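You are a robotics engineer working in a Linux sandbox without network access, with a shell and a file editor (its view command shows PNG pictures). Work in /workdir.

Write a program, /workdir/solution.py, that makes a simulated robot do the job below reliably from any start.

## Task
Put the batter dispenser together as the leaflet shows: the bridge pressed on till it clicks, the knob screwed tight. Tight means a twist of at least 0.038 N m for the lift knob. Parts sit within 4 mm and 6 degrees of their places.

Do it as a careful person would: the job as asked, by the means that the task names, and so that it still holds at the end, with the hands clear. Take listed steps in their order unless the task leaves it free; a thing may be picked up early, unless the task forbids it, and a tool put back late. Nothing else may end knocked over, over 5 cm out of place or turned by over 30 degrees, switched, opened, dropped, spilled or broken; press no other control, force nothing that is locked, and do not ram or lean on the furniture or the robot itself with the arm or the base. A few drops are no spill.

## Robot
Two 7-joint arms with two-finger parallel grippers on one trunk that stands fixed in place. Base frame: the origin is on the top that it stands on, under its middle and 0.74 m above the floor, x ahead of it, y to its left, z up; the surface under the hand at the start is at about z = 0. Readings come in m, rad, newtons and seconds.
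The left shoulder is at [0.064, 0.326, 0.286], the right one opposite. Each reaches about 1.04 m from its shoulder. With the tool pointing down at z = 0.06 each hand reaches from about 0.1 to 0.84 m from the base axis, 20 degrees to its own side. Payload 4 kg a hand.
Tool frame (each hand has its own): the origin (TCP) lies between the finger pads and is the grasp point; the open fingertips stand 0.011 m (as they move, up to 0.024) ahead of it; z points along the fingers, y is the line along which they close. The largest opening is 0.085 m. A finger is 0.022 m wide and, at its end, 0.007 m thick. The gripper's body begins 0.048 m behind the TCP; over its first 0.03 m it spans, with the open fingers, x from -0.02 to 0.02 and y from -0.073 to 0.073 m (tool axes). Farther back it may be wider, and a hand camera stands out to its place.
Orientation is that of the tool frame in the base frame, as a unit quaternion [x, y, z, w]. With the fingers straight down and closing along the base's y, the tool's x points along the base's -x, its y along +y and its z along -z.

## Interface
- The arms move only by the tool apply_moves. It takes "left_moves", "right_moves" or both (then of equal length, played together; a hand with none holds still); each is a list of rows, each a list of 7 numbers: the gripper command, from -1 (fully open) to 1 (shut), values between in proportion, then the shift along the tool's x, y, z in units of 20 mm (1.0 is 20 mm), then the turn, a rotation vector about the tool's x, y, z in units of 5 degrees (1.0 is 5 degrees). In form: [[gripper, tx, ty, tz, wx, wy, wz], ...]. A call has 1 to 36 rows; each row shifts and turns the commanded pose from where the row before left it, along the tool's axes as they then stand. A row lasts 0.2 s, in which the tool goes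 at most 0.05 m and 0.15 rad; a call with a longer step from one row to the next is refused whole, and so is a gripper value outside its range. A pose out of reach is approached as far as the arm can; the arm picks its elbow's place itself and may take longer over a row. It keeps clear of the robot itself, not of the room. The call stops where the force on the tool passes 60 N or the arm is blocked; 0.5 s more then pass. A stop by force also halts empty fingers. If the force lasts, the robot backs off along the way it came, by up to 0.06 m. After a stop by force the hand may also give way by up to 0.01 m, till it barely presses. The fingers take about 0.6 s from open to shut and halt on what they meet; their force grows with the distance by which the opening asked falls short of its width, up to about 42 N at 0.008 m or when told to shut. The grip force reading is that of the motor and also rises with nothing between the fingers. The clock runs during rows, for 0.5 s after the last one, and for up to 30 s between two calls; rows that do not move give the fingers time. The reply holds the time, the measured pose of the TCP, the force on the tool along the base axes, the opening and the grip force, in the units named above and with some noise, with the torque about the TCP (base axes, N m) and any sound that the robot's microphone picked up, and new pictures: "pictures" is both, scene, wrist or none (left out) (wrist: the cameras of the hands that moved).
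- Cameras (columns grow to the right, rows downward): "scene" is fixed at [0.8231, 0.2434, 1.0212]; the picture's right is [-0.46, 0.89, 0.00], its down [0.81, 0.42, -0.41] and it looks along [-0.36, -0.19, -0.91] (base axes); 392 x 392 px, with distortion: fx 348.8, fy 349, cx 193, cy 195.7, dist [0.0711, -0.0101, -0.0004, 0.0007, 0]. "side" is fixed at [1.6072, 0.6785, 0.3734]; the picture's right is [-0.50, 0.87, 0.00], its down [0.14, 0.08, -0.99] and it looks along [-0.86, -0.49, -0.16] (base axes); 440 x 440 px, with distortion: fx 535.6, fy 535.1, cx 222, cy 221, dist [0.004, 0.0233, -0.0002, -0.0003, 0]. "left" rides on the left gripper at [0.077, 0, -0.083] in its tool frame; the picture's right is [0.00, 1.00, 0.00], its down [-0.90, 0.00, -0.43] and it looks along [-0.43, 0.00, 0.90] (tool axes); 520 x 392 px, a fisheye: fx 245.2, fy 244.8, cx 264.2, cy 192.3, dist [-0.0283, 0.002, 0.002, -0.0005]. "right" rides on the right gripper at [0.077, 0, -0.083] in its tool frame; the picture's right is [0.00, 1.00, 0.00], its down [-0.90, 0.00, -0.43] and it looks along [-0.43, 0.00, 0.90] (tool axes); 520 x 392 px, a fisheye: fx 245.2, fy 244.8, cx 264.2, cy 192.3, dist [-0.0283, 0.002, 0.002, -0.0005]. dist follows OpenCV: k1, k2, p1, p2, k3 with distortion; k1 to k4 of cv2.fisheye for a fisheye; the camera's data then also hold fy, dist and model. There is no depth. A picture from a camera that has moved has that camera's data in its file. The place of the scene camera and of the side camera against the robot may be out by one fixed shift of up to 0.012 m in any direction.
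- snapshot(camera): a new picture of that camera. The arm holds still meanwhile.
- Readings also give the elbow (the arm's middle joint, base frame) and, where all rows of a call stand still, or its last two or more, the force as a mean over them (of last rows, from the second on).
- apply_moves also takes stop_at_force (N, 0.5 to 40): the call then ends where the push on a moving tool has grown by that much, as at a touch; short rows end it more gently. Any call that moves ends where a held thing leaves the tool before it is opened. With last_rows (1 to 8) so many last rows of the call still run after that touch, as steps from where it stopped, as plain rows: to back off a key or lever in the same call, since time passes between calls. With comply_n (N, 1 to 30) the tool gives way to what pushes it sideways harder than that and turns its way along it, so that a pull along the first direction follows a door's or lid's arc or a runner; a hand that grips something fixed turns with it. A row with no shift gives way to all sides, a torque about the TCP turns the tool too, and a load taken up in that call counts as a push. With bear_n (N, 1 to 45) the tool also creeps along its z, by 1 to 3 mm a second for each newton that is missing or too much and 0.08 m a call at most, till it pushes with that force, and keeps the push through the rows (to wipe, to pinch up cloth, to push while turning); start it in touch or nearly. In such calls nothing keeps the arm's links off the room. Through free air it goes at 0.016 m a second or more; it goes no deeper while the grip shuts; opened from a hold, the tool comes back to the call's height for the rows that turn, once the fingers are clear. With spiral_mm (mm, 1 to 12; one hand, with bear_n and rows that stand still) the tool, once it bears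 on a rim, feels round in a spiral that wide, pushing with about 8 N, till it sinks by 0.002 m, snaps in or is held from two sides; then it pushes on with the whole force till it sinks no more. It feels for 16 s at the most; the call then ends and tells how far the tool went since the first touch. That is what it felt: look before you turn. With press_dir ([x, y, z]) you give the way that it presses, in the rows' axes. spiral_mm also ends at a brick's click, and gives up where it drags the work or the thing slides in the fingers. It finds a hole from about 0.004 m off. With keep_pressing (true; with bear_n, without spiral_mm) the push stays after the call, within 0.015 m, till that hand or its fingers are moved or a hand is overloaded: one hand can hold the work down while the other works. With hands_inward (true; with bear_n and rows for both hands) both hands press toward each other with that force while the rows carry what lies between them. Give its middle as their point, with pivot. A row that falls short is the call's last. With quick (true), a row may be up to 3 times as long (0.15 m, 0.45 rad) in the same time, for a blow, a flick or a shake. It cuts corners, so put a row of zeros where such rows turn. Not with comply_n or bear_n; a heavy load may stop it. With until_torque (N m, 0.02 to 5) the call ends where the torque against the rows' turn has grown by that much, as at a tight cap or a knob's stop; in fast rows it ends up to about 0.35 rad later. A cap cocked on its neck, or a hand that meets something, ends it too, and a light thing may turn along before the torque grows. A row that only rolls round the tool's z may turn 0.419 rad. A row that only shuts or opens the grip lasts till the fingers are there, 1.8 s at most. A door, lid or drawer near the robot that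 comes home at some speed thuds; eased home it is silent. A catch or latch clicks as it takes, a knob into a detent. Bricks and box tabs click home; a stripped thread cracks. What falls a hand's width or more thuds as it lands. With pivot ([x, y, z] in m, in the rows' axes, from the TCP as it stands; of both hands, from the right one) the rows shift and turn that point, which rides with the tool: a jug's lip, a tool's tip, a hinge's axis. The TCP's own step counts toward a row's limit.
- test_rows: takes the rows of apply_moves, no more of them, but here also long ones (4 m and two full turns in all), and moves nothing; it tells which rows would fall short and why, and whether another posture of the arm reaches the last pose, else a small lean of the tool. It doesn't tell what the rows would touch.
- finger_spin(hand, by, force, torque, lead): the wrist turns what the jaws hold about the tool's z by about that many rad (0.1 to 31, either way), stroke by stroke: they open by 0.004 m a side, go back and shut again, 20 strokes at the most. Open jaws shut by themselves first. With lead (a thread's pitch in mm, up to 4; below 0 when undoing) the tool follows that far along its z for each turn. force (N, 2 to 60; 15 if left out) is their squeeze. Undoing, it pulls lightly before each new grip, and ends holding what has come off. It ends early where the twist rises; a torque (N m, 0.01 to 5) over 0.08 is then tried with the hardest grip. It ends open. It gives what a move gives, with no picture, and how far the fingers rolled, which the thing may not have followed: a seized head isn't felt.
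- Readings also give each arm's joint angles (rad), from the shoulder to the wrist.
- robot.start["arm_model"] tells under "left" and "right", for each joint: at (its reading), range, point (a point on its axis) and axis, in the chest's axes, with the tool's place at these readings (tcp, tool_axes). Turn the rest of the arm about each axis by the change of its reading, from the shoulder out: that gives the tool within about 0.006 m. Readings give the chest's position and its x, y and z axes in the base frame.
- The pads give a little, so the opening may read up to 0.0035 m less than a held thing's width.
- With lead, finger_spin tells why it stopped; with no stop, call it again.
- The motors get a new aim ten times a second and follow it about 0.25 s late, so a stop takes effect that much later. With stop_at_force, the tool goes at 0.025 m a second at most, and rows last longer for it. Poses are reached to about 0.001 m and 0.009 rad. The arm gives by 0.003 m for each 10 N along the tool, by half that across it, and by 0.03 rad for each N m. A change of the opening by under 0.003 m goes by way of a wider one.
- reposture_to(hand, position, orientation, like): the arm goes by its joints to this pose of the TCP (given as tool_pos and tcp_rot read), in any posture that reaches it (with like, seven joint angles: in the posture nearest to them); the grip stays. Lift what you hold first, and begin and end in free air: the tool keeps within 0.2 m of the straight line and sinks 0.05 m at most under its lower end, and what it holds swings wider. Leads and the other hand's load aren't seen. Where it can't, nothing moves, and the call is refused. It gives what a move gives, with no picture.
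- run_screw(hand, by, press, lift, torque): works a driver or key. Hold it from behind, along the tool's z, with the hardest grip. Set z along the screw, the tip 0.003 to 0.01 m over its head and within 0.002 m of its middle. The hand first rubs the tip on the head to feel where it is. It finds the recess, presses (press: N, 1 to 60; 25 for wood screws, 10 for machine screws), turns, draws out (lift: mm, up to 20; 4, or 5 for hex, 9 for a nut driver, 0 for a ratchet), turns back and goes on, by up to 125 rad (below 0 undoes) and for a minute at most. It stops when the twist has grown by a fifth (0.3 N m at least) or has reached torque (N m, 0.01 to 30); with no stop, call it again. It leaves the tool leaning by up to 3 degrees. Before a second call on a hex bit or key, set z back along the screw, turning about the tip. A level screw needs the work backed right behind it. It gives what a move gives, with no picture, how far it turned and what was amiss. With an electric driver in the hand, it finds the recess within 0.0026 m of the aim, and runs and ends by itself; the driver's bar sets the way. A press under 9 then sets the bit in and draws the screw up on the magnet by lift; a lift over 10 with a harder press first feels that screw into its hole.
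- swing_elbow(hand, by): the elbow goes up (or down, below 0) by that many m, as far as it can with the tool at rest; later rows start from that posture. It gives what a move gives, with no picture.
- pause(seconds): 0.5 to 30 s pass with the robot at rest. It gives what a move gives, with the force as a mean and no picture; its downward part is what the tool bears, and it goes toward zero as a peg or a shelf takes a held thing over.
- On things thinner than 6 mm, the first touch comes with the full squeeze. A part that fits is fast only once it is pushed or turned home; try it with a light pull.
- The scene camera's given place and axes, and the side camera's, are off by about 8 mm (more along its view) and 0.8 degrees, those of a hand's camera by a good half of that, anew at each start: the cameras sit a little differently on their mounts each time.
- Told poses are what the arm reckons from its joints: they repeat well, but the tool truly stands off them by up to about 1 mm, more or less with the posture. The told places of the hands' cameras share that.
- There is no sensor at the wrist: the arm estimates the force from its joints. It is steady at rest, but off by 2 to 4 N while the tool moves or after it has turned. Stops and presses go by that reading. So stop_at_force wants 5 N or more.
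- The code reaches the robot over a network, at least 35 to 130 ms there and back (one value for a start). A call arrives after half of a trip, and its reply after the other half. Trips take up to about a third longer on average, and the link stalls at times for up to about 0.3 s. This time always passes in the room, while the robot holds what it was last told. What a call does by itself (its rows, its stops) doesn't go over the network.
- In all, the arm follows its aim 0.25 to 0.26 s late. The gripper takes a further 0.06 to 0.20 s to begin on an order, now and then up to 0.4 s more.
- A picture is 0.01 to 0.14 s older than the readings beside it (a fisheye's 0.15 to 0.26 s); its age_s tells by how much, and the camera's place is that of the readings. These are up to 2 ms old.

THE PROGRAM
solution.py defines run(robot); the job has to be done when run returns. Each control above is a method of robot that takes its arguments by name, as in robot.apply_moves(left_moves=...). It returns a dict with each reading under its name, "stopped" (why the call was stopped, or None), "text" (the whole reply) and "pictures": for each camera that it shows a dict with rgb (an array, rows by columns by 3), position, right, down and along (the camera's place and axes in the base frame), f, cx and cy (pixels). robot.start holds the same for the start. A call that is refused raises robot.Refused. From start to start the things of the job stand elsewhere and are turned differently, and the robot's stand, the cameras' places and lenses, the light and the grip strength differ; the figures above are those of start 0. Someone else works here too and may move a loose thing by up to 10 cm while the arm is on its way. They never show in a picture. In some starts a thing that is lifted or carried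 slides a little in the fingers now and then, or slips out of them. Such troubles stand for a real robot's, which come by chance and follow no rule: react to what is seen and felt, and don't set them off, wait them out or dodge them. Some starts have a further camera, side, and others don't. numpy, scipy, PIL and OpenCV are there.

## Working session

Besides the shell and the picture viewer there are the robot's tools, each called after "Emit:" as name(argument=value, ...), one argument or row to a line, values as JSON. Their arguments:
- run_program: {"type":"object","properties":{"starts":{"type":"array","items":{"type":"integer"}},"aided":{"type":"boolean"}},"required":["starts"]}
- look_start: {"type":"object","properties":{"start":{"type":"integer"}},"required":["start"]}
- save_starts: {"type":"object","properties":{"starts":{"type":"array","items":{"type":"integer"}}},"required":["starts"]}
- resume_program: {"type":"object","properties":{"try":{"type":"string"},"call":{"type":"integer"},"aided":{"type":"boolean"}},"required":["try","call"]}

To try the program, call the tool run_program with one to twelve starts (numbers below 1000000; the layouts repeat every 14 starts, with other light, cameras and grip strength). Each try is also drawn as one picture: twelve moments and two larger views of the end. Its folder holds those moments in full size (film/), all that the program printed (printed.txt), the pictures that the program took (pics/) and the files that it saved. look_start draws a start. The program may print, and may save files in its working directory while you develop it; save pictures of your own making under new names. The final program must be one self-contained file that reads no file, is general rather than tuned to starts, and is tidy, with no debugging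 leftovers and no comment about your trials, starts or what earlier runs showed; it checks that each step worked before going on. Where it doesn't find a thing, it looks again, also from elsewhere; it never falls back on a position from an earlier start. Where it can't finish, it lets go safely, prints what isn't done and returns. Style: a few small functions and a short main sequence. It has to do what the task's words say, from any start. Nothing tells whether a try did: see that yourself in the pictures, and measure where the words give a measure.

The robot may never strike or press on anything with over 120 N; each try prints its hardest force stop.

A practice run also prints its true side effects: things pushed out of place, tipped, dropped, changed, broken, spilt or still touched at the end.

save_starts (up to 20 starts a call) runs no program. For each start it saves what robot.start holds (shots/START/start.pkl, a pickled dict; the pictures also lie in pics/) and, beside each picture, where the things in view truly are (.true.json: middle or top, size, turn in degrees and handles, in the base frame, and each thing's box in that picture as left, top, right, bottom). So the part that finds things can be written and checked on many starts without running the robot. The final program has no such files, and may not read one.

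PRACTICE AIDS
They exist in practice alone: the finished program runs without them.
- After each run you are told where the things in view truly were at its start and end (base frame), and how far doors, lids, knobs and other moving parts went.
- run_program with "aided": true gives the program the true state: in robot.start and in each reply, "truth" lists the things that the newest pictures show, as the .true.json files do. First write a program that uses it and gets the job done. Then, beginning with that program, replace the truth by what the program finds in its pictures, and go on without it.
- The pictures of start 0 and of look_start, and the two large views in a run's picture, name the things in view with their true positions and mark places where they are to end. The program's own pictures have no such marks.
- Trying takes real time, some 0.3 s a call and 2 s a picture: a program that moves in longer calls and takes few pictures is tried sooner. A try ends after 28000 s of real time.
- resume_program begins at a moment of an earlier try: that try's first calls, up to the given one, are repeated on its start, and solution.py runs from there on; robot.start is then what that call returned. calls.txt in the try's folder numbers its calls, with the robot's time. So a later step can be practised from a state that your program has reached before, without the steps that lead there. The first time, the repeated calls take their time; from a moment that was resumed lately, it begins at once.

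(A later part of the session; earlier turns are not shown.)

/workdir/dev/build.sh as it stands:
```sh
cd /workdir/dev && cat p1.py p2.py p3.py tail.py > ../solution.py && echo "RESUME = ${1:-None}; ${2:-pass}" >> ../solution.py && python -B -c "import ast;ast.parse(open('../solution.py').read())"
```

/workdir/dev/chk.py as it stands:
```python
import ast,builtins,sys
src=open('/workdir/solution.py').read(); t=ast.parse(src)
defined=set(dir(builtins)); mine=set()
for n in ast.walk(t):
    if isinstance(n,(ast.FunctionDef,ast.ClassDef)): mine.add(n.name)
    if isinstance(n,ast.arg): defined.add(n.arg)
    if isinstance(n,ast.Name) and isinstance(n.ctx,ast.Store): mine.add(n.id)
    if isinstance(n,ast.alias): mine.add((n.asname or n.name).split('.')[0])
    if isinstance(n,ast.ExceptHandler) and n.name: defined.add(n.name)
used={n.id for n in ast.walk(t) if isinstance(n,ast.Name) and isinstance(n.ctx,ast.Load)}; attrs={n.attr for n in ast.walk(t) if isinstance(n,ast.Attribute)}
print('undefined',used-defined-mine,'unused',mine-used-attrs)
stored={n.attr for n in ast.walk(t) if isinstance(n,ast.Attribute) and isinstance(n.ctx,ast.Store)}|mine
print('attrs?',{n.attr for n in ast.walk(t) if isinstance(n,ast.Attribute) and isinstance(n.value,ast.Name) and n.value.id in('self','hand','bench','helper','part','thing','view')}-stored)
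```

```bash
cd /workdir/dev; sed -n 1,400p p3.py
```

```text
# ------------------------------------------------------------------- bench

class Bench:
    """The two hands, and what is known about the things on the table."""

    def __init__(self, robot):
        self.clicks = []              # the sounds of the bridge snapping on and popping off
        self.hands = left, right = [Hand(robot, name, self.clicks) for name in ("left", "right")]
        left.other, right.other = right, left
        self.at = {}
        self.riders = {STAND: {}, BLOCK: {part: pose(place) for part, place in ON_BLOCK.items()}}
        self.missing = {}             # things to be looked for, and about where they were last
        self.taken_from = {}
        self.setbacks = 0
        self.table = None
        self.clutter = cKDTree(np.concatenate([circle(0.03, 0.02)[:, 0] + [x, y, 0] for x, y, _ in COLUMNS]))

    def clicked(self):
        return self.clicks[-1:] == ["snap"]

    def holder(self):
        return next((hand for hand in self.hands if hand.load), None)

    def carrier(self, part):
        return next((base for base, riders in self.riders.items() if part in riders), part)

    def forget(self, part):
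        for places in (self.at, self.missing, *self.riders.values()):
            places.pop(part, None)

    def where(self, part):
        base = self.carrier(part)
        return self.at[base] @ self.riders.get(base, {}).get(part, pose())

    def layers(self, thing):
        return [(thing, pose()), *self.riders.get(thing, {}).items()]

    def seats(self, thing, T):
        """The thing's pose when mounted, turned as at T; none if T is far from there."""
        seat = lifted(self.at[STAND], thing.seat)
        return [thing.nearest(seat, T)] if thing in ORDER and norm((T - seat)[:2, 3]) < 0.15 else []

    def points(self, *without):
        """Points on the trunk and on the things that have been found."""
        return np.concatenate([TRUNK, *(carry(T @ place, part.edges()[:, 0]) for thing, T in self.at.items()
                                        for part, place in self.layers(thing) if part not in without)])

    def discount(self, views, sought):
        """Marks the other things and their edges in the views, so that they count less for the one that is sought."""
        for view in views:
            for thing in self.at.keys() - {sought, POT}:
                view.open = view.beside(thing, self.at[thing], view.open)
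                for pixel in trace(view, self.layers(thing), self.at[thing], np.eye(12)[0], view.free)[0]:
                    cv2.circle(view.known, np.int32(pixel.round()).tolist(), 2, 1, -1)

    def match(self, thing, views, T, spread):
        """A fit, which counts less where clutter or the robot's feet may look like the thing."""
        T, share = fit(views, self.layers(thing), T, spread)
        return T, share - 0.3 * (self.clutter.query(T[:3, 3])[0] < 0.03)

    def search(self, thing, views, rests=(pose(),), middle=(0.45, 0, 0), half=0.6):
        """The best match of a thing within a square of the table, and the share of its edges that were found."""
        starts = [start for rest in rests for start in outlines(thing, rest, views, self.table, middle, half, 5)]
        starts += [(score, T @ alias) for score, T in starts for alias in thing.aliases]
        fits = [(score, *self.match(thing, views, T, leeway(thing, T, 0.008))) for score, T in starts]
        return max(fits, key=lambda f: 0.5 * f[0] + f[2])[1:]

    def search_near(self, part, views, guesses, scatter):
        """The best match of a part that may lie askew on other things, near one of some poses."""
        shakes = RANDOM.normal(size=(10, 6)) * [scatter, scatter, 0.004, 0.1, 0.1, 0.15] * (np.arange(10) > 0)[:, None]
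        starts = [pose(shake[:3]) @ T @ pose(rotation=shake[3:]) for T in guesses for shake in shakes]
        return best_fit(self.match(part, views, T, [0.008, 0.008, 0.004, 0.08, 0.08, 0.15 * has_heading(part, T)]) for T in starts)

    def search_askew(self, part, views):
        """The best match of a part that has fallen onto its seat and leans or lies there."""
        seat, pivot = lifted(self.at[STAND], part.seat), pose(Z * part.pivot)
        starts = [lifted(seat @ pivot, 0.03 * np.sin(angle)) @ spin(yaw) @ pitch(angle) for angle in part.leans for yaw in ROUND[::2]]
        T, _ = best_fit(fit(views, [(part, inv(pivot))], T, [0.006, 0.006, 0.008, 0.15, 0.15, 0.15]) for T in starts)
        return self.search_near(part, views, [T @ inv(pivot)], 0.003)

    def search_fallen(self, part, views, last, seats):
        """The best match of a part that has been dropped or moved: on the table, or on the things under its last place."""
        self.discount(views, part)
        note("last", part, last, 0)
        far = self.search(part, views, part.rests, last[:3, 3], 0.25)
        note("far", part, *far)
        below = [pose([*last[:2, 3], 0.012], Z * yaw) @ rest for rest in part.rests[:2]
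                 for yaw in heading(last) + (ROUND[::4] if lean(rest) else np.zeros(1))]
        near = best_fit([self.search_near(part, views, [far[0], self.taken_from.get(part, last), *seats], 0.008), self.search_near(part, views, below, 0.02)])
        near = self.search_near(part, views, [near[0]], 0.004)
        if seats and part.leans:
            near = clearly_better(near, self.search_askew(part, views))
        note("near", part, *near)
        T, share = clearly_better(*((T, share - 0.15 * like_pot(part, T)) for T, share in (far, near)), 0.03)
        if part is CUP and abs(T[2, 2]) > 0.8 and looks_hollow(views, T) != (T[2, 2] > 0):
            T = T @ CUP.rests[-1]
        return T, share

    def locate(self, thing, views):
        """Updates a thing's pose from close views, also if it has been moved; gives how far it went."""
        before = self.at[thing]
        self.discount(views, thing)
        T, share = fit(views, self.layers(thing), before, leeway(thing, before, 0.003))
        if share < 0.85:
            rest = min(thing.rests, key=lambda rest: abs(lean(rest) - lean(before)))
            T, share = clearly_better((T, share), self.search(thing, views, [rest], before[:3, 3], 0.14))
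        note("locate", thing, T, share)
        if share < 0.55:
            self.missing[thing] = before
            raise Trouble(f"the {thing.name} is not where it was")
        self.at[thing] = T
        return norm((T - before)[:3, 3]) + 0.1 * norm((T - before)[:3, 2])

    def survey(self):
        """Pictures of the whole table, with both arms parked afterwards."""
        views = []
        for hand in self.hands:
            hand.rise(0.32)
            for yaw, tilt in ((2.1, 0), (0, 0), (0, 0.7), (-1.6, 0.3)):
                hand.swing(tool([0.38 + 0.1 * tilt, (0.22 + 0.12 * tilt) * hand.side, 0.5], yaw * hand.side, tilt))
                views.append(hand.look())
            hand.park()
        self.table = bare_colour(views)
        return views

    def calibrate(self, hand):
        """Finds how the hand's camera truly sits, from views of the stand with the wrist turned four ways."""
        for _ in range(3):
            middle = carry(self.at[STAND], np.array([0, 0.015, 0.30]))
            azimuth, views = np.arctan2(*(middle - hand.shoulder)[1::-1]), []
            for angle in (-2.4, -0.8, 0.8, 2.4):
                hand.swing(hand.within_reach(tool(middle, azimuth + angle * hand.side)))
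                views.append(hand.look())
            hand.mount[:] = 0
            T, share = fit(views, self.layers(STAND), self.at[STAND], [0.004, 0.004, 0, 0, 0, 0.08, 0.004, 0.004] + [0.008] * 4)
            note("calibrate", STAND, T, share)
            if share > 0.8:
                self.at[STAND] = T
                hand.park()
                return views
            hand.mount[:] = 0
            self.at[STAND] = self.search(STAND, views[-2:])[0]
        raise Trouble("the stand was not seen well enough")

    def take_stock(self, views, things):
        """Finds the things in the views, and notes as clutter whatever else hides the table."""
        for thing in things:
            self.at[thing], share = self.search(thing, views)
            note("stock", thing, self.at[thing], share)
            if share < 0.65:
                self.missing[thing] = self.at[thing]
        grid = ground([0.45, 0], 0.8, 0.01)
        covered, weights = cover(views, grid, self.table)
        bare = ((covered < 0.5) & (weights > 0)).any(0)
        beyond = grid[0, bare[abs(grid[:, 0, 0] - 0.15) < 0.2].mean(0) < 0.3, 1]
        for hand in self.hands:
            hand.room = max(hand.room, min(abs(beyond[beyond * hand.side > 0.33]), default=0.8) - 0.095)
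            hand.depth = max(grid[bare.mean(1) > 0.15, 0, 0], default=0.6) - 0.085
        cells = grid[~bare]
        cells = cells[cKDTree(self.points()[:, :2]).query(cells[:, :2])[0] > 0.035]
        self.clutter = cKDTree(np.concatenate([self.clutter.data, *(cells + Z * z for z in np.arange(0.02, 0.27, 0.04))]))

    def efforts(self, hand, part, paths):
        """For each path of tool poses: how hard it is on the arm, and how close the hand comes to things."""
        body, costs = gripper(part.width + 0.02), []
        known = cKDTree(self.points(part, *self.riders[STAND].keys() & {ROD}))
        margin = np.minimum(2 * body[:, 3] - 0.015, 0.03)
        for path in paths:
            cost = HOPELESS * ((carry(path[0], body[:, :3])[:, 2] < body[:, 3]).any() or path[0][2, 2] > 0.1)
            cost = cost or (hand.strain(path[0]) + hand.strain(path[-1]) + 20 * (1 + path[0][2, 2])
                            + 0.3 * abs(hand.posture(path[0]) - hand.read("joint angles"))[6])
            for T in path if cost < HOPELESS else ():
                for tree, weight in ((known, 3), (self.clutter, 0.5)):
                    gaps = tree.query(carry(T, body[:, :3]), distance_upper_bound=0.1)[0] - body[:, 3]
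                    cost += weight * (np.clip(1 - gaps / margin, 0, 2) ** 3).sum()
            costs.append(cost)
        return np.array(costs) + RANDOM.uniform(0, 4 * self.setbacks, len(costs))

    def low_way(self, hand, T, top):
        """The corners of the lowest way to a pose that is clear for the hand and its load, if there is one."""
        things = cKDTree(np.r_[self.points(), self.clutter.data])
        body = np.r_[gripper(hand.load.width), np.pad(carry(inv(hand.hold), hand.load.edges()[:, 0]), ((0, 0), (0, 1)))]
        aside = unit(np.cross(Z, (T - hand.pose)[:3, 3]))
        for height, detour in product(np.arange(T[2, 3], top, 0.04), (0, 0.1, -0.1, 0.2, -0.2)):
            start, end = (hand.within_reach(lifted(U, max(0, height - U[2, 3]))) for U in (hand.pose, T))
            corner = pose(detour * aside) @ between(start, end, 2)[1]
            poses = between(start, corner, 15) + between(corner, end, 15)
            gaps = [(things.query(carry(U, body[:, :3]))[0] - body[:, 3]).min() for U in poses]
            if min(gaps) > min(0.03, gaps[0], gaps[-1]) - 0.003 and max(map(hand.strain, poses)) < 30:
                if abs(np.diff([hand.read("joint angles"), *map(hand.posture, poses)], axis=0)).max() < 1:
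                    return start, corner, end, T

    def bring(self, hand, T):
        """Takes a hand to a pose: with a load by a low way where there is one, else over everything."""
        top = 0.31 + abs(hand.hold[2, 3]) if hand.load else 0.32
        way = hand.load and self.low_way(hand, T, top)
        note("low way", hand.load, hand, way[1]) if way else None
        if not way or any(map(hand.glide, way)):
            hand.travel(T, top)

    def easiest(self, hand, part, poses, hold, rise, back=0.0):
        """Among these poses of the part, the one that suits the hand best, with its cost."""
        costs = self.efforts(hand, part, [[T @ hold, *(backed(lifted(T @ hold, rise * f), back * f) for f in (0.3, 0.6, 1)),
                                           lifted(T @ hold, rise)] for T in poses])
        return costs.min(), poses[costs.argmin()]

    def seat(self, hand, part, hold):
        return self.easiest(hand, part, part.alike(lifted(self.at[STAND], part.seat)), hold, max(0.06, 0.2 - part.seat))

    def rod_hold(self, hand):
        """The best path to a level grip on the rod between bridge and knob, with its cost."""
        x, y = self.where(ROD)[:2, 3]
        poses = [pads([x, y, 0.207], yaw, np.pi / 2) for yaw in ROUND]
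        paths = [[lifted(backed(T, 0.10), 0.06), backed(T, 0.06), T] for T in poses]
        other_arm = cKDTree(hand.other.limbs(hand.other.posture(tool([x, y, 0.25], 0))))
        gaps = np.array([other_arm.query(np.concatenate([hand.limbs(hand.posture(T)) for T in path]))[0].min() for path in paths])
        costs = self.efforts(hand, ROD, paths) + 4000 * np.maximum(0.16 - gaps, 0)
        return costs.min(), paths[costs.argmin()]

    def spots(self, part, rest):
        """Poses of the part, so resting, on a clear place that both hands reach."""
        cells = ground([0.35, 0], 0.25, 0.01).reshape(-1, 3)
        room = cKDTree(np.r_[self.points(part), self.clutter.data][:, :2]).query(cells[:, :2])[0]
        spot = pose(cells[np.argmax(np.minimum(room, 0.12) - 0.1 * norm(cells - [0.32, 0, 0], axis=1))])
        return [spot @ spin(yaw) @ rest @ spin(angle) for yaw in ROUND for angle in part.spins[::12]]

    def plan(self, part, spots=None):
        """The best way to take the part to its seat, or to one of some spots: cost, hand, hold and the part's pose."""
        choices, place = [], self.where(part)
        for hand in self.hands:
            for hold in part.holds(place):
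                cost, T = self.easiest(hand, part, part.alike(place), hold, part.pull, 0.08)
                if cost < HOPELESS:
                    cost += (self.easiest(hand, part, spots, hold, 0.08) if spots else self.seat(hand, part, hold))[0]
                choices.append((cost + hand.parked, hand, hold, T))
        note("plan", part, choices)
        return min(choices, key=lambda choice: choice[0])


def best_fit(fits):
    return max(fits, key=lambda found: found[1])


def clearly_better(first, second, margin=0.05):
    """Of two fits, the second only if it explains the pictures clearly better."""
    return second if second[1] > first[1] + margin else first


def like_pot(part, T):
    """Whether an empty pot could be taken for the part in this pose."""
    return part is HOPPER and lean(T) < 0.7 and T[2, 3] < 0.03


def looks_hollow(views, T):
    """Whether the top of a standing cup shows a bright floor and a dark wall, rather than a plain underside."""
    top = ground(T[:3, 3], 0.015, 0.002) + Z * (carry(T, Z * 0.015)[2] + 0.015)
    shades = [np.percentile(sample(view.image, view.project(top)).sum(-1), (10, 90)) for view in views]
    note("hollow %s" % np.round([bright / dark for dark, bright in shades], 2), CUP, T, 0)
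    return all(bright > 1.25 * dark for dark, bright in shades)


def leeway(thing, T, shift):
    """How far off the pose of a thing on the table may be."""
    return [shift, shift, 0.004 * (thing is HOPPER), 0, 0, 20 * shift * has_heading(thing, T)]


# ----------------------------------------------------------------- looking

FLANKS = ((-0.03, -0.06, 0.01), (-0.03, 0.06, 0.01))
CORNERS = ((-0.14, -0.10, 0.01), (-0.14, 0.10, 0.01), (0.03, 0.12, 0.01), (0.03, -0.12, 0.01))
STEPS_DOWN = ((0, 0, 0.03), (0, 0, 0))


def look_round(bench, hand, T, offsets):
    """Pictures from places ahead of, beside and above a tool pose, as far as the known room allows."""
    ahead, views = unit(T[:3, 0] * [1, 1, 0]), []
    sides = sorted(hand.side * np.array([hand.room - 0.03, 0.03 - hand.other.room]))
    low, high = np.minimum([0.1, sides[0], 0], T[:3, 3]), np.maximum([hand.depth - 0.05, sides[1], 1], T[:3, 3])
    for offset in offsets:
        U = hand.within_reach(pose(np.clip(T[:3, 3] + offset @ np.array([ahead, np.cross(Z, ahead), Z]), low, high), turn(T)))
        if views:
            hand.move(U)
        else:
            bench.bring(hand, U)
        views.append(hand.look())
    return views


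def overhead_views(bench, T, offsets=FLANKS):
    """Pictures from above a place, by an empty hand that reaches it."""
    def effort(hand):
        distance = norm(T[:2, 3] - hand.shoulder[:2])
        return distance + 10 * max(0, 0.31 - distance) + 0.25 * hand.parked

    hand = min(bench.hands, key=effort)
    hand.other.park()
    hand.rise(0.32)
    hand.grip(0.085)
    azimuth = np.arctan2(*(T[:3, 3] - hand.shoulder)[1::-1])
    return look_round(bench, hand, tool([*T[:2, 3], 0.31], azimuth + 0.3 * RANDOM.normal() * bool(bench.setbacks)), offsets)


def in_hand(hand, views):
    """Corrects the hold by what the views show, and masks the held part out of them; gives how far it had slid."""
    middle, part = pose(0.012 * Z), hand.load
    layers = [(part, inv(hand.hold @ middle))]

    def better(found, starts, spread, margin):
        return clearly_better(found, best_fit(fit(views, layers, T, spread, True) for T in starts), margin)

    roll, sag = 0.005 if part.round else 0.08, 0.06 if part is HOOP else 0.008
    depths = np.arange(0, max(0.001, part.edges()[:, 0, 2].max() - carry(hand.hold, 0.024 * Z)[2] - 0.002), 0.005)
    sunk = [inv(hand.hold) @ lifted(hand.hold, -depth) @ middle for depth in depths]
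    found = fit(views, layers, middle, [0.001, 0.001, 0.0003, 0.005, 0.008, 0.005], True)
    found = better(found, sunk, [0.001, 0.001, 0.003, 0.005, sag, roll], 0.05)
    swung = [T @ pitch(angle) for T in sunk[::2] for angle in (-0.25, -0.12, 0, 0.12, 0.25) if found[1] < 0.65]
    found = better(found, [found[0], *swung], [0.004, 0.001, 0.003, 0.005, 0.08, roll], 0.12)
    if part is HOPPER and found[1] < 0.65:
        tipped = [T @ pose(rotation=X * angle) for T in swung for angle in (-0.5, -0.25, 0.25, 0.5)]
        found = better(found, tipped, [0.004, 0.003, 0.005, 0.12, 0.08, 0.08], 0.12)
    T, share = found
    hand.hold = inv(T @ layers[0][1])
    note("in hand", hand.load, views[-1].tool @ inv(hand.hold), share, T)
    if share < 0.4:
        raise Trouble(f"the {part.name} hangs askew")
    for view in views:
        view.free = view.beside(part, view.tool @ inv(hand.hold), view.free)
    return norm((T - middle)[:3, 3]) + 0.1 * norm(turn(T))


def refine(bench, views, part, spread, shape=None):
    """Refits a part that is on the stand; gives the share of its edges that were found."""
    T, share = fit(views, [(shape or part, pose())], bench.where(part), spread)
    note("refine", part, T, share)
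    if share > 0.5:
        bench.riders[STAND][part] = inv(bench.at[STAND]) @ T
    return share


def on_seat(bench, thing, T):
    off = inv(lifted(bench.at[STAND], thing.seat)) @ T
    return thing in ORDER and norm(off[:3, 3]) < 0.006 and lean(off) < 0.08


def seek(bench, thing, last):
    """Looks closely round a place for a thing, and again from over the match if that lies far out."""
    for _ in range(2):
        views = overhead_views(bench, last, CORNERS)
        T, share = bench.search_fallen(thing, views, last, bench.seats(thing, last))
        if share < 0.5 or norm((T - last)[:2, 3]) < 0.12:
            break
        last = T
    return T, share


def find(bench, thing, placed=False):
    """Looks where a thing has got to: on its seat, round where it was last, and then all over the table."""
    last = bench.missing.setdefault(thing, bench.at.get(thing))
    T, share = last, 0
    if placed:
        T, share = fit(overhead_views(bench, last), bench.layers(thing), bench.seats(thing, last)[0],
                       [0.001, 0.001, 0.002, 0.012, 0.012, 0.02 * has_heading(thing, pose())])
        note("seat", thing, T, share)
    if share < 0.62:
        T, share = clearly_better((T, share), seek(bench, thing, last))
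    if share < 0.6:
        T, share = clearly_better((T, share), seek(bench, thing, bench.search(thing, bench.survey(), thing.rests)[0]))
    if share < 0.55 - 0.01 * bench.setbacks:
        raise Trouble(f"the {thing.name} was not found")
    bench.forget(thing)
    if on_seat(bench, thing, T) and (thing is not BRIDGE or bench.clicked()):
        bench.riders[STAND][thing] = inv(bench.at[STAND]) @ T
    else:
        bench.at[thing] = T


# ---------------------------------------------------------------- handling

def overturned(part, T):
    """Whether the part lies so that one hand alone cannot set it upright."""
    return not part.round and lean(T) > 0.7


def approach(bench, part, spots):
    """Brings an open hand round the part, looking at it on the way; gives the hand."""
    thing = bench.carrier(part)
    for _ in range(4):
        cost, hand, hold, T = bench.plan(part, spots)
        if cost > HOPELESS:
            bench.missing[thing] = bench.at[thing]
            break
        hand.other.park()
        hand.grip(0.085)
        hand.travel(backed(T @ hold, 0.10))
        for back in (0.10, 0.05):
            hand.move(backed(T @ hold, back), stop_at_force=10)
            if bench.locate(thing, [hand.look()]) > 0.025:
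                break
```

```bash
cd /workdir/dev; sed -n 401,800p p3.py
```

```text
            T = part.nearest(bench.where(part), T)
        else:
            hand.grip(part.width + 0.025)
            if not hand.move(T @ hold, 0.005, stop_at_force=7) or norm((hand.pose - T @ hold)[:3, 3]) < 0.002:
                hand.settle(T @ hold)
                hand.hold = hold
                return hand
            bench.setbacks += 1
        hand.move(backed(hand.pose, 0.05))
    raise Trouble(f"the hand did not get to the {part.name}")


def fetch(bench, part, spots=None):
    """Picks the part up and lifts it clear; gives the hand that holds it."""
    hand = approach(bench, part, spots)
    width = hand.grip(0)
    note("gripped", part, hand)
    if part is HOPPER:
        bench.at.setdefault(POT, pose(bench.at[HOPPER][:3, 3] * [1, 1, 0]))
    bench.taken_from[part] = bench.where(part)
    bench.forget(part)
    if width < 0.002 or (abs(width - part.width) > 0.0035 and not overturned(part, bench.taken_from[part])):
        raise Trouble(f"the fingers missed the {part.name}")
    hand.load = part
    hand.move(lifted(hand.pose, part.pull), 0.01)
    hand.move(hand.within_reach(backed(hand.pose, 0.04)))
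    return hand


def centred(goal, T, height=0.0):
    """The goal, moved level onto the point at this height on the axis of T."""
    return pose((carry(T, Z * height) - goal[:3, 3]) * [1, 1, 0]) @ goal


def lower(hand, target):
    """Goes down to just under the target or till it touches; gives the height that is left."""
    if hand.pose[2, 3] < target[2, 3] + 0.05 or not hand.move(lifted(target, 0.045), 0.005, stop_at_force=7):
        hand.move(lifted(target, -0.003), 0.0015, stop_at_force=13 if hand.load is HOOP else 7)
    return hand.pose[2, 3] - target[2, 3]


def set_down(hand, goal, slack):
    """Lowers the held part to within slack of the goal, trying a little to each side wherever it is stopped."""
    across, step = hand.pose[:3, 1], 0.0035 if hand.load is ROD else 0.0015
    nudges = [pose(step * (x * np.cross(Z, across) + y * across))
              for x, y in ((0, 0), (1, 0), (-1, 0), (0, 1), (0, -1), (2, 0), (-2, 0), (3, 0), (-3, 0))]
    tries, least = [goal], np.inf
    while tries:
        goal = tries.pop(0)
        hand.move(lifted(goal @ hand.hold, hand.pose[2, 3] - (goal @ hand.hold)[2, 3]))
        left = lower(hand, goal @ hand.hold)
        note("down" if left < slack else "stuck", hand.load, hand, goal @ hand.hold)
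        if left < slack:
            return goal
        if left < least - 0.004:
            tries, least = [nudge @ goal for nudge in nudges], left
        hand.move(lifted(hand.pose, 0.005))
    raise Trouble(f"the {hand.load.name} does not go in")


def press(hand, force):
    """Presses the held part down, feeling round a little for the way in."""
    hand.play([pose()] * 8, bear_n=force, spiral_mm=2.5, press_dir=(-hand.pose[2, :3]).tolist())
    note("pressed", hand.load, hand)


def let_go(hand):
    hand.load = None
    hand.grip(float(hand.read("grip_width")) + 0.02)
    hand.move(lifted(hand.pose, 0.06), 0.01)


def put_down(bench, hand, spots):
    """Sets the held part on the table in whichever of these poses is easiest."""
    part = hand.load
    spot = bench.easiest(hand, part, spots, hand.hold, 0.08)[1]
    bench.bring(hand, lifted(spot @ hand.hold, 0.05))
    lower(hand, spot @ hand.hold)
    note("put", part, hand, spot @ hand.hold)
    let_go(hand)
    bench.at[part] = spot


def meeting(giver):
    """The best pose in the air for the held part, and a hold from its top by which the other hand takes it there."""
    part, taker, body = giver.load, giver.other, gripper(giver.load.width + 0.02)

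    def cost(T, hold):
        hands = (giver, T @ giver.hold), (taker, T @ hold)
        gap = cdist(*(hand.limbs(hand.posture(U)) for hand, U in hands)).min()
        return 4000 * max(0.18 - gap, 0) + sum(hand.strain(U) + hand.strain(backed(U, 0.1)) + 20 * U[2, 2] for hand, U in hands)

    holds = [hold for hold in part.holds(pose()) + part.pinched(pose())
             if (cdist(carry(hold, body[:, :3]), carry(giver.hold, body[:, :3])) - body[:, 3] - body[:, 3:]).min() > 0.015]
    poses = [pose([0.42, RANDOM.uniform(-0.1, 0.1), 0.38], rotation.as_rotvec()) for rotation in Rotation.random(600, RANDOM)]
    return min(((T, hold) for T, hold in product(poses, holds) if max((T @ giver.hold)[2, 2], (T @ hold)[2, 2]) < 0.1),
               key=lambda choice: cost(*choice))


def hand_over(giver):
    """Passes the held part to the other hand."""
    part, taker = giver.load, giver.other
    T, hold = meeting(giver)
    giver.travel(T @ giver.hold, 0.38)
    taker.grip(part.width + 0.035)
    taker.swing(backed(T @ hold, 0.1))
    seen, share = fit([taker.look()], [(part, pose())], T, [0.003] * 3 + [0.04] * 3)
    note("meet", part, seen, share)
    taker.move((seen if share > 0.5 else T) @ hold, 0.005, stop_at_force=7)
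    if not 0.014 < taker.grip(0) < part.width + 0.004:
        raise Trouble(f"the second hand missed the {part.name}")
    note("taken", part, taker)
    giver.load, taker.load, taker.hold = None, part, hold


def turn_over(bench, part):
    """Sets an overturned part upright by passing it from hand to hand; lays it back where that fails."""
    place = bench.where(part)
    giver = fetch(bench, part, [place])
    try:
        hand_over(giver)
    finally:
        idle = giver if giver.other.load else giver.other
        idle.grip(0.05)
        if not idle.parked:
            idle.move(backed(idle.pose, 0.1))
        idle.park()
        if giver.load:
            put_down(bench, giver, [place])
    put_down(bench, giver.other, bench.spots(part, pose()))


def arrange(bench, part):
    """Sets the part down afresh, a step more upright each time, till a hand can take it to its seat."""
    for _ in range(3):
        tipped = lean(bench.where(part))
        if (tipped < 0.7 or part in (HOPPER, ROD)) and bench.plan(part)[0] < AWKWARD:
            return
        if overturned(part, bench.where(part)):
            turn_over(bench, part)
        else:
            spots = bench.spots(part, [rest for rest in part.rests if rest is part.rests[0] or lean(rest) < tipped - 0.7][-1])
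            put_down(bench, fetch(bench, part, spots), spots)
        if tipped > 0.7:
            find(bench, part)


# ---------------------------------------------------------------- mounting

def aim(bench, hand):
    """Carries the held part to above its place; gives its pose when mounted, and views of that place."""
    part = hand.load
    clear = 0.045 if part is CUP else 0.255 if ROD in bench.riders[STAND] else 0.2
    for attempt in range(3):
        goal = bench.seat(hand, part, hand.hold)[1]
        hover, before = lifted(goal, clear - part.seat) @ hand.hold, bench.at[STAND]
        if hover[2, 2] > -0.5:  # the camera of a level hand cannot see the stand below it
            bench.bring(hand, hand.within_reach(hover))
            in_hand(hand, [hand.look()])
            return goal, []
        views = look_round(bench, hand, hover, STEPS_DOWN if part is CUP else FLANKS)
        slid = in_hand(hand, views) > 0.012 and not attempt
        if bench.locate(STAND, views) < 0.02 and not slid:
            return bench.at[STAND] @ inv(before) @ goal, views
    raise Trouble("the stand does not stay in place")


def over_tip(bench, hand, goal, views):
    """Brings the held part just over the rod's tip; gives its pose when it stands on the tip."""
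    if refine(bench, views, ROD, [0.0003, 0.0003, 0.0005, 0.012, 0.012], TIP) < 0.5:
        raise Trouble("the rod's tip was not seen")
    start = lifted(centred(goal, bench.where(ROD), 0.176), 0.233 - goal[2, 3])
    hand.move(lifted(start, 0.012) @ hand.hold)
    hand.settle(lifted(start, 0.008) @ hand.hold)
    return start


def snap_on(bench, hand):
    for force in (12, 16, 20):
        if not bench.clicked():
            press(hand, force)
    if not bench.clicked():
        raise Trouble("the bridge did not click")


def insert(bench, hand):
    """Puts the held part in its place, lets go and looks whether it sits there."""
    part = hand.load
    goal, views = aim(bench, hand)
    if part in (HOPPER, ROD, BRIDGE):
        base = HOOP if part is HOPPER else HOPPER
        refine(bench, views, base, [0.001, 0.001, 0.001, 0.005, 0.005, 0.01 * (base is HOOP)])
        goal = centred(goal, bench.where(base), {HOPPER: 0, ROD: 0.02, BRIDGE: 0.12}[part])
    if part is KNOB:
        if lower(hand, centred(goal, over_tip(bench, hand, goal, views)) @ hand.hold) > 0.0013:
            press(hand, 9)
        note("on tip", KNOB, hand, goal @ hand.hold)
    elif part is SPRING:
        threaded = set_down(hand, lifted(over_tip(bench, hand, goal, views), -0.025), 0.004)
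        lower(hand, lifted(centred(goal, threaded), 0.013) @ hand.hold)
    elif part is BRIDGE:
        set_down(hand, lifted(over_tip(bench, hand, goal, views), -0.025), 0.004)
        set_down(hand, goal, 0.012)
        snap_on(bench, hand)
    else:
        set_down(hand, goal, 0.0025 if part is CUP else 0.006)
    let_go(hand)
    bench.missing[part] = goal
    find(bench, part, placed=True)


def mount(bench, part):
    """Takes a part to its place, from wherever it is now."""
    if part not in bench.riders[STAND] and not bench.holder():
        arrange(bench, part)
        fetch(bench, part)
    if bench.holder():
        insert(bench, bench.holder())
    if part not in bench.riders[STAND]:
        raise Trouble(f"the {part.name} does not sit in its place")


# ---------------------------------------------------------------- screwing

def steady_rod(bench, helper):
    """Takes the rod in a level grip above the bridge, so that it cannot turn."""
    helper.other.park()
    helper.rise(0.32)
    helper.grip(0.05)
    far, near, T = bench.rod_hold(helper)[1]
    helper.swing(far)
    helper.move(near, stop_at_force=10)
    refine(bench, [helper.look()], BRIDGE, [0.001, 0.001, 0.0005, 0, 0, 0.04])
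    T = centred(T @ pose(0.012 * Z), bench.where(BRIDGE), 0.027) @ pose(-0.012 * Z)
    helper.grip(0.03)
    helper.move(T, 0.005, stop_at_force=8)
    helper.settle(T)
    width = helper.grip(0)
    note("gripped", ROD, helper)
    if abs(width - ROD.width) > 0.003:
        raise Trouble("the second hand missed the rod")


def reach_knob(bench, hand, T):
    """Brings the open hand from above to this pose round the knob, centred on it."""
    hand.grip(0.06)
    hand.travel(lifted(T, 0.04), 0.42)
    if refine(bench, [hand.look()], KNOB, [0.002, 0.002, 0.0005]) < 0.5:
        raise Trouble("the knob was not seen on the rod")
    T = centred(T, bench.where(KNOB), 0.019)
    if hand.move(T, 0.005, stop_at_force=8):
        raise Trouble("the hand did not get round the knob")
    hand.settle(T)


def spin_until(hand, torque, angle):
    """Winds the open hand back, and screws on by at most this angle; tells whether the twist rose to the torque."""
    hand.play([spin((-angle / 2 - hand.side * hand.read("joint angles")[6]) / 24)] * 24)
    hand.call("finger_spin", hand=hand.name, by=angle, force=15, torque=torque, lead=1.0)
    note("spun", KNOB, hand)
    return "twist" in hand.reply["text"]


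def tighten(hand):
    """Runs the knob down and makes it tight, with the rod pressed into its seat so that it does not turn along."""
    helper = hand.other
    if any(spin_until(hand, 0.03, 3.0) for _ in range(24)):
        for force in (5, 8, 10):
            helper.play([pose()] * 8, bear_n=force, press_dir=(-helper.pose[2, :3]).tolist(), keep_pressing=True)
            if spin_until(hand, 0.06, 0.5):
                return
    raise Failure("the knob did not get tight")


def screw(bench):
    """Screws the knob, which sits on the rod's tip, tight while the other hand holds the rod."""
    if not bench.clicked():
        square_up(bench)
    upright = pose(bench.where(KNOB)[:3, 3])
    hold, choices = KNOB.holds(upright)[0], []
    for hand in bench.hands:
        cost, T = bench.easiest(hand, KNOB, KNOB.alike(upright), hold, 0.08)
        choices.append((cost + bench.rod_hold(hand.other)[0], hand, T @ hold))
    note("plan", KNOB, choices)
    _, hand, T = min(choices, key=lambda choice: choice[0])
    try:
        steady_rod(bench, hand.other)
        reach_knob(bench, hand, T)
        tighten(hand)
    finally:
        leave_rod(hand.other)
        hand.other.park()


def leave_rod(helper):
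    """Withdraws the other hand upward, and then the level one from under the knob."""
    if not helper.other.parked:
        let_go(helper.other)
        helper.other.rise(0.42)
        helper.other.park()
    if helper.pose[2, 3] < 0.3:
        helper.grip(0.03)
        helper.move(backed(helper.pose, 0.06))
        helper.move(lifted(backed(helper.pose, 0.04), 0.06))


def square_up(bench):
    """Turns the bridge square with the stand and presses it home again, if the work on the knob has disturbed it."""
    for _ in range(4):
        views = overhead_views(bench, bench.at[STAND])
        refine(bench, views, BRIDGE, [0.001, 0.001, 0.0005, 0, 0, 0.05])
        bench.locate(STAND, views)
        refine(bench, views, BRIDGE, [0.001, 0.001, 0.0005, 0, 0, 0.05])
        skew = (heading(bench.riders[STAND][BRIDGE]) + np.pi / 2) % np.pi - np.pi / 2
        say("skew", np.degrees(skew), TRUE.get("bridge"), TRUE.get("stand"))
        if abs(skew) < np.radians(2.5) and bench.clicked():
            return
        hold = pads([-0.038, 0, 0.0105 + overhang(0.3)], 0, 0.3)
        _, T, hand = min(((*bench.easiest(hand, BRIDGE, BRIDGE.alike(bench.where(BRIDGE)), hold, 0.1), hand)
                          for hand in bench.hands), key=lambda choice: choice[0] + choice[2].parked)
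        hand.other.park()
        hand.grip(0.035)
        hand.travel(lifted(T @ hold, 0.02))
        hand.move(T @ hold, 0.005, stop_at_force=6)
        hand.grip(0.016)
        hand.move(hand.pose @ inv(hold) @ spin(-skew) @ hold, 0.001, stop_at_force=10)
        if not bench.clicked():
            lower(hand, hand.pose)
        let_go(hand)
    raise Failure("the bridge does not sit square and home")


# ----------------------------------------------------------- the whole job

def draw_clear(bench):
    """Opens the hands that carry nothing, and lifts both clear."""
    for hand in bench.hands:
        if not hand.parked and not hand.load:
            let_go(hand)
        hand.rise(0.32)


def recover(bench):
    """Makes ready for another try: notes a part that has left the fingers as missing, or at times takes a new grip."""
    bench.setbacks += 1
    bench.missing.pop(STAND, None)
    hand = min(bench.hands, key=lambda hand: hand.parked)
    for part in ORDER:
        if part not in (hand.load, *bench.at, *bench.missing) and bench.carrier(part) is part:
            bench.missing[part] = hand.pose @ inv(hand.hold)
    draw_clear(bench)
    if hand.load and bench.setbacks % (4 if hand.load is ROD else 2) == 0:
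        put_down(bench, hand, bench.spots(hand.load, pose()))


def persevere(bench, step, *arguments):
    """Does a step, and starts it over where it fails."""
    bench.setbacks = 0
    for attempt in range(10):
        try:
            if attempt:
                recover(bench)
            for thing in list(bench.missing):
                find(bench, thing)
            return step(bench, *arguments)
        except Trouble as trouble:
            print(f"Trying again: {trouble}.")
    raise Failure("too many tries failed")


def give_up(bench, reason):
    """Tells what is not done, and sets down what is held."""
    left = [part.name for part in ORDER if part not in bench.riders[STAND]]
    print(f"Not done: {reason}. Not mounted: {', '.join(left) or 'nothing'}.")
    draw_clear(bench)
    hand = bench.holder()
    if hand:
        put_down(bench, hand, bench.spots(hand.load, pose()))


def run(robot):
    bench = Bench(robot)
    try:
        views = bench.survey()
        bench.at[STAND] = bench.search(STAND, views)[0]
        for hand in bench.hands:
            views += bench.calibrate(hand)
        bench.take_stock(views, (BLOCK, CUP, HOOP, HOPPER, BRIDGE))
        for part in ORDER:
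            persevere(bench, mount, part)
        persevere(bench, screw)
        persevere(bench, square_up)
    except (Trouble, Failure, robot.Refused) as reason:
        with suppress(Trouble, robot.Refused):
            give_up(bench, reason)
    for hand in bench.hands:
        with suppress(Trouble, robot.Refused):
            hand.park()
```

```bash
cd /workdir/dev; grep -n "==\|INJECT\|PRINT" ../runs/038_start93/dev.txt | head -40; grep -n "==\|INJECT\|PRINT" ../runs/038_start88/dev.txt | head -30;  grep -n "==\|INJECT\|PRINT" ../runs/038_start89/dev.txt | head -30; sh build.sh "('038_start93','bridge')" "STOP='knob'"; python chk.py; ls ../runs | tail -12
```

```text
9:== cup from call 60
23:== hoop from call 100
36:== hopper from call 142
45:   INJECTED DROP [0.1574, -0.0411, 0.3362]
46:PRINT Trying again: the hopper slipped out.
75:== rod from call 256
84:   INJECTED DROP [0.1427, -0.132, 0.3661]
85:PRINT Trying again: the rod slipped out.
122:PRINT Trying again: the rod does not go in.
130:== spring from call 369
150:== bridge from call 420
156:PRINT Trying again: the bridge is not where it was.
170:PRINT Trying again: the bridge is not where it was.
184:PRINT Trying again: the bridge is not where it was.
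199:PRINT Trying again: the bridge is not where it was.
210:PRINT Trying again: the bridge is not where it was.
224:PRINT Trying again: the bridge is not where it was.
235:PRINT Trying again: the bridge is not where it was.
250:PRINT Trying again: the bridge is not where it was.
265:PRINT Trying again: the bridge is not where it was.
280:PRINT Trying again: the bridge is not where it was.
281:PRINT Not done: too many tries failed. Not mounted: bridge, knob.
9:== cup from call 56
19:PRINT Trying again: the cup slipped out.
35:PRINT Trying again: the cup slipped out.
55:== hoop from call 175
74:== hopper from call 233
83:PRINT Trying again: the hopper slipped out.
85:   INJECTED DROP [0.3413, 0.4685, 0.345]
103:== rod from call 314
118:== spring from call 353
134:== bridge from call 398
143:   INJECTED DROP [0.208, 0.0159, 0.2946]
144:PRINT Trying again: the bridge slipped out.
158:PRINT Trying again: the bridge is not where it was.
201:PRINT Trying again: the bridge did not click.
234:PRINT Trying again: the bridge did not click.
247:PRINT Trying again: the fingers missed the bridge.
258:PRINT Trying again: the bridge is not where it was.
271:PRINT Trying again: the fingers missed the bridge.
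310:PRINT Trying again: the bridge did not click.
321:PRINT Trying again: the bridge is not where it was.
362:PRINT Trying again: the bridge does not go in.
363:PRINT Not done: too many tries failed. Not mounted: bridge, knob.
9:== cup from call 58
23:== hoop from call 105
32:   INJECTED DROP [0.3147, 0.0378, 0.2446]
33:PRINT Trying again: the hoop slipped out.
43:PRINT Trying again: the hoop was not found.
52:PRINT Trying again: the hoop was not found.
61:PRINT Trying again: the hoop was not found.
71:PRINT Trying again: the hoop was not found.
81:PRINT Trying again: the hoop was not found.
93:PRINT Trying again: the hoop is not where it was.
136:== hopper from call 575
168:PRINT Trying again: the hopper does not go in.
195:PRINT Trying again: the hopper does not go in.
232:PRINT Trying again: the hopper does not go in.
259:PRINT Trying again: the hopper does not go in.
296:PRINT Trying again: the hopper does not go in.
323:PRINT Trying again: the hopper does not go in.
359:PRINT Trying again: the hopper does not go in.
386:PRINT Trying again: the hopper does not go in.
422:PRINT Trying again: the hopper does not go in.
457:PRINT Trying again: the hopper does not go in.
458:PRINT Not done: too many tries failed. Not mounted: hopper, rod, spring, bridge, knob.
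undefined set() unused {'__getattr__', '_', '__init__'}
attrs? set()
035_start84
035_start85
036_start81
037_start81
038_start86
038_start87
038_start88
038_start89
038_start90
038_start91
038_start92
038_start93
```

Emit:
resume_program(
  try="038_start93",
  call=420,
  aided=true,
)

```text
start 93: the program ran to its end; ended at 1182 s after 163 calls; force stops 0; side effects: none; picture: runs/039_start93/film.png
truly, at the start (base frame, m): dispenser stand middle [0.172, -0.012, 0.089], turned -94.0 degrees; drip cup middle [0.126, -0.142, 0.015], turned -26.0 degrees; hoop bracket middle [0.024, 0.195, 0.017], turned -91.0 degrees; batter hopper middle [0.298, 0.218, 0.06], turned -15.0 degrees; valve rod middle [0.167, -0.337, 0.096], turned -70.0 degrees; valve spring middle [0.181, -0.377, 0.045], turned -70.0 degrees; guide bridge middle [0.294, -0.172, 0.014], turned 101.0 degrees; lift knob middle [0.195, -0.417, 0.04], turned -70.0 degrees; leaflet middle [0.482, -0.084, 0.133], turned -95.0 degrees; parts block middle [0.181, -0.377, 0.023], turned -70.0 degrees
truly, at the end (base frame, m): dispenser stand middle [0.172, -0.012, 0.089], turned -94.0 degrees; drip cup middle [0.156, -0.01, 0.027], turned -88.0 degrees; hoop bracket middle [0.175, -0.012, 0.156], turned -94.0 degrees; batter hopper middle [0.159, -0.011, 0.113], turned -84.0 degrees; valve rod middle [0.158, -0.011, 0.145], turned -79.0 degrees; valve spring middle [0.157, -0.011, 0.153], turned -43.0 degrees; guide bridge middle [0.158, -0.011, 0.178], turned -94.0 degrees; lift knob middle [0.195, -0.417, 0.04], turned -71.0 degrees; leaflet middle [0.482, -0.084, 0.133], turned -95.0 degrees; draining pot middle [0.225, 0.37, 0.052], turned -90.0 degrees
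Trying again: the bridge is not where it was.
Trying again: the bridge slipped out.
```

```bash
cd /workdir/dev; cat ../runs/039_start93/dev.txt | cut -c1-260
```

```text
== bridge from call 420

plan bridge left cost 0.3 tilt 0

plan bridge left cost 0.3 tilt 0
locate bridge #426 v0 0.52 ERR[ 4. -1.  3.] lean 0/90
PRINT Trying again: the bridge is not where it was.
   truth {'name': 'guide bridge', 'centre': [0.34, -0.166, 0.01], 'size': [0.111, 0.021, 0.027], 'yaw': 54.0, 'tilt': 90, 'foot_top_z': [0.0, 0.021]}
   truth {'name': 'guide bridge', 'centre': [0.34, -0.166, 0.01], 'size': [0.111, 0.021, 0.027], 'yaw': 54.0, 'tilt': 90, 'foot_top_z': [0.0, 0.021]}
last bridge #443 v4 0.00 ERR[-46.  -5.   3.] lean 0/90
far bridge #443 v4 0.79 ERR[-0.  1.  1.] lean 90/90
near bridge #443 v4 0.85 ERR[0. 1. 2.] lean 84/90

plan bridge left cost 4.0 tilt 85
locate bridge #449 v5 0.93 ERR[-0. -1.  2.] lean 84/90
locate bridge #452 v6 0.79 ERR[-1. -1.  2.] lean 84/90
gripped bridge #457 926s l [ 0.3172 -0.1979  0.0289] F [ 0.2  1.6 -1.1] M -0.050 w 0.0068 39.4 true [0.341, -0.167, 0.011] [0.0, 0.022] 54.0 90
   REFUSED reposture_to gripped bridge it found no way there; nothing moved {'position': array([0.4 , 0.01, 0.42]), 'like': array([ 0.29,  0.21, -0.  ,  1.54,  2.37, -1.37, -0.3 ])} [1.079, 0.452, -0.213, 1.283, 1.361, 0.368, 0.489]
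   REFUSED reposture_to gripped bridge it found no way there; nothing moved {'position': array([ 0.4 , -0.29,  0.53]), 'like': array([ 0.74,  0.32, -0.16,  1.46,  1.87, -0.48,  0.12])} [1.079, 0.452, -0.213, 1.283, 1.361, 0.368, 0.489]
meet bridge #469 v7 0.86 ERR[0. 1. 1.] lean 49/50
taken bridge #471 959s r [ 0.4518 -0.0246  0.3837] F [-3.5 -1.7 -0.6] M -0.170 w 0.018 39.9 true [0.425, -0.012, 0.388] [0.347, 0.429] -10.0 50
low way bridge #476 959s r [ 0.4518 -0.0246  0.3837] F [-3.5 -1.7 -0.6] M -0.170 w 0.018 39.9 true [0.425, -0.011, 0.388] [0.347, 0.43] -10.0 50 off [167.8  41.3 113.2]
   #485 1006s apply_moves low way bridge stopped in row 36 (right hand): the force on the tool changed by as much as was asked; the commanded pose now lies on the row's line, as far along as the tool got
put bridge #485 1006s r [ 0.2677 -0.2384  0.0265] F [-0.2 -1.  -0.7] M 0.000 w 0.018 40.1 true [0.261, -0.212, 0.014] [0.0, 0.028] -76.0 0 off [ 0.2 -0.5 -0.8]
last bridge #504 v11 0.00 err(-1.0 2.0 0.0 1.0d) tilt 0.0/0
far bridge #504 v11 0.93 err(0.0 1.9 0.0 0.4d) tilt 0.0/0
near bridge #504 v11 0.94 err(-0.0 1.9 0.7 0.4d) tilt 0.5/0

plan bridge left cost 2.3 tilt 0

plan bridge left cost 2.9 tilt 15
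locate bridge #510 v12 0.89 err(0.1 1.5 0.0 0.4d) tilt 0.0/0
locate bridge #513 v13 0.89 err(0.1 0.9 0.0 0.3d) tilt 0.0/0
gripped bridge #518 1065s l [ 0.2599 -0.2078  0.0315] F [ 0.3 -0.4 -1. ] M 0.000 w 0.0208 40.4 true [0.261, -0.212, 0.014] [0.0, 0.027] -76.0 0
low way bridge #520 1067s l [ 0.2577 -0.1971  0.0906] F [ 1.  -2.  -1.4] M -0.160 w 0.0208 39.8 true [0.259, -0.201, 0.072] [0.059, 0.086] -76.0 0 off [  78.8 -112.5 -206.4]
   #522 1078s apply_moves low way bridge heard: thud | stopped in row 2 (left hand): the held thing left the tool; the commanded pose is now the measured one
PRINT Trying again: the bridge slipped out.
   truth {'name': 'guide bridge', 'centre': [0.242, -0.174, 0.014], 'size': [0.111, 0.021, 0.027], 'yaw': -78.0, 'tilt': 0, 'foot_top_z': [0.0, 0.027]}
   truth {'name': 'guide bridge', 'centre': [0.242, -0.174, 0.014], 'size': [0.111, 0.021, 0.027], 'yaw': -78.0, 'tilt': 0, 'foot_top_z': [0.0, 0.027]}
last bridge #538 v17 0.00 err(-10.0 11.2 265.3 -0.8d) tilt 0.0/0
far bridge #538 v17 0.95 err(0.1 1.8 0.0 0.4d) tilt 0.0/0
near bridge #538 v17 0.96 err(0.1 1.7 0.8 0.4d) tilt 0.5/0

plan bridge left cost 4.9 tilt 0

plan bridge left cost 4.5 tilt 0
locate bridge #544 v18 0.95 err(0.6 1.0 -0.0 0.4d) tilt 0.0/0
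locate bridge #547 v19 0.89 err(0.2 1.0 -0.0 0.5d) tilt 0.0/0
gripped bridge #552 1124s l [ 0.2424 -0.1724  0.0298] F [-0.5 -0.9 -0.1] M -0.040 w 0.0208 39.6 true [0.243, -0.174, 0.014] [0.0, 0.027] -78.0 0
low way bridge #554 1126s l [ 0.2425 -0.1725  0.0902] F [-0.1  0.1 -3. ] M -0.070 w 0.0208 39.9 true [0.243, -0.174, 0.074] [0.06, 0.088] -78.0 0 off [  71.3  -98.7 -204.8]
in hand bridge #563 v21 0.82 err(0.4 0.6 0.1 -0.0d) tilt 0.2/0 d [ 0.2 -0.6 -0.1] [ 0.  -0.2  0.2]
locate stand #563 v21 0.74 err(0.6 2.1 0.0 -0.0d) tilt 0.0/0
refine hopper #563 v21 0.70 err(-0.9 1.6 -0.4) tilt 0.3/1
refine rod #563 v21 0.65 err(-0.3 1.1 1.2) tilt 0.6/1
down bridge #568 1162s l [ 0.1572 -0.0104  0.2339] F [-0.1 -1.   1.7] M 0.110 w 0.0208 40.6 true [0.157, -0.012, 0.218] [0.204, 0.232] -94.0 0 off [ 0.5  0.  -4. ]
   #570 1170s apply_moves down bridge heard: snap
down bridge #570 1170s l [ 0.1573 -0.0093  0.1936] F [-0.7  0.3  5.7] M 0.090 w 0.0208 40.1 true [0.158, -0.011, 0.177] [0.164, 0.191] -94.0 1 off [-0.4 -0.4 -0.3]
seat bridge #581 v23 0.82 err(-0.3 1.4 0.4 -0.2d) tilt 0.1/1
== knob from call 581
Traceback (most recent call last):
  File "solution.py", line 1567, in run
    try: resume(SPY[0], *RESUME) if RESUME else _run(SPY[0])
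         ~~~~~~^^^^^^^^^^^^^^^^^
  File "solution.py", line 1556, in resume
    for part in ORDER[ORDER.index(PARTS[name]):] if name in PARTS else (): persevere(bench, mount, part)
                                                                           ~~~~~~~~~^^^^^^^^^^^^^^^^^^^^
  File "solution.py", line 1544, in persevere
    if name == STOP: raise SystemError('dev stop')
                     ^^^^^^^^^^^^^^^^^^^^^^^^^^^^^
SystemError: dev stop

{'stand': ([0.172, -0.012, 0.089], [0.0, 0.178], -94.0, 0), 'cup': ([0.156, -0.01, 0.027], [0.012, 0.042], -88.0, 0), 'hoop': ([0.175, -0.012, 0.156], [0.138, 0.174], -94.0, 1), 'hopper': ([0.159, -0.011, 0.113], [0.052, 0.174], -84.0, 1), 'rod': ([0.158, -0.0
END #581 1182s cpu 687 real 348 {'cpu': 687, 'apply_moves ': 88, 'apply_moves  n': 58, 'reposture_to ': 54, 'reposture_to  n': 18, 'apply_moves stop_at_force': 135, 'apply_moves stop_at_force n': 37, 'pause ': 19, 'pause  n': 24, 'snapshot ': 23, 'snapshot  n'
```

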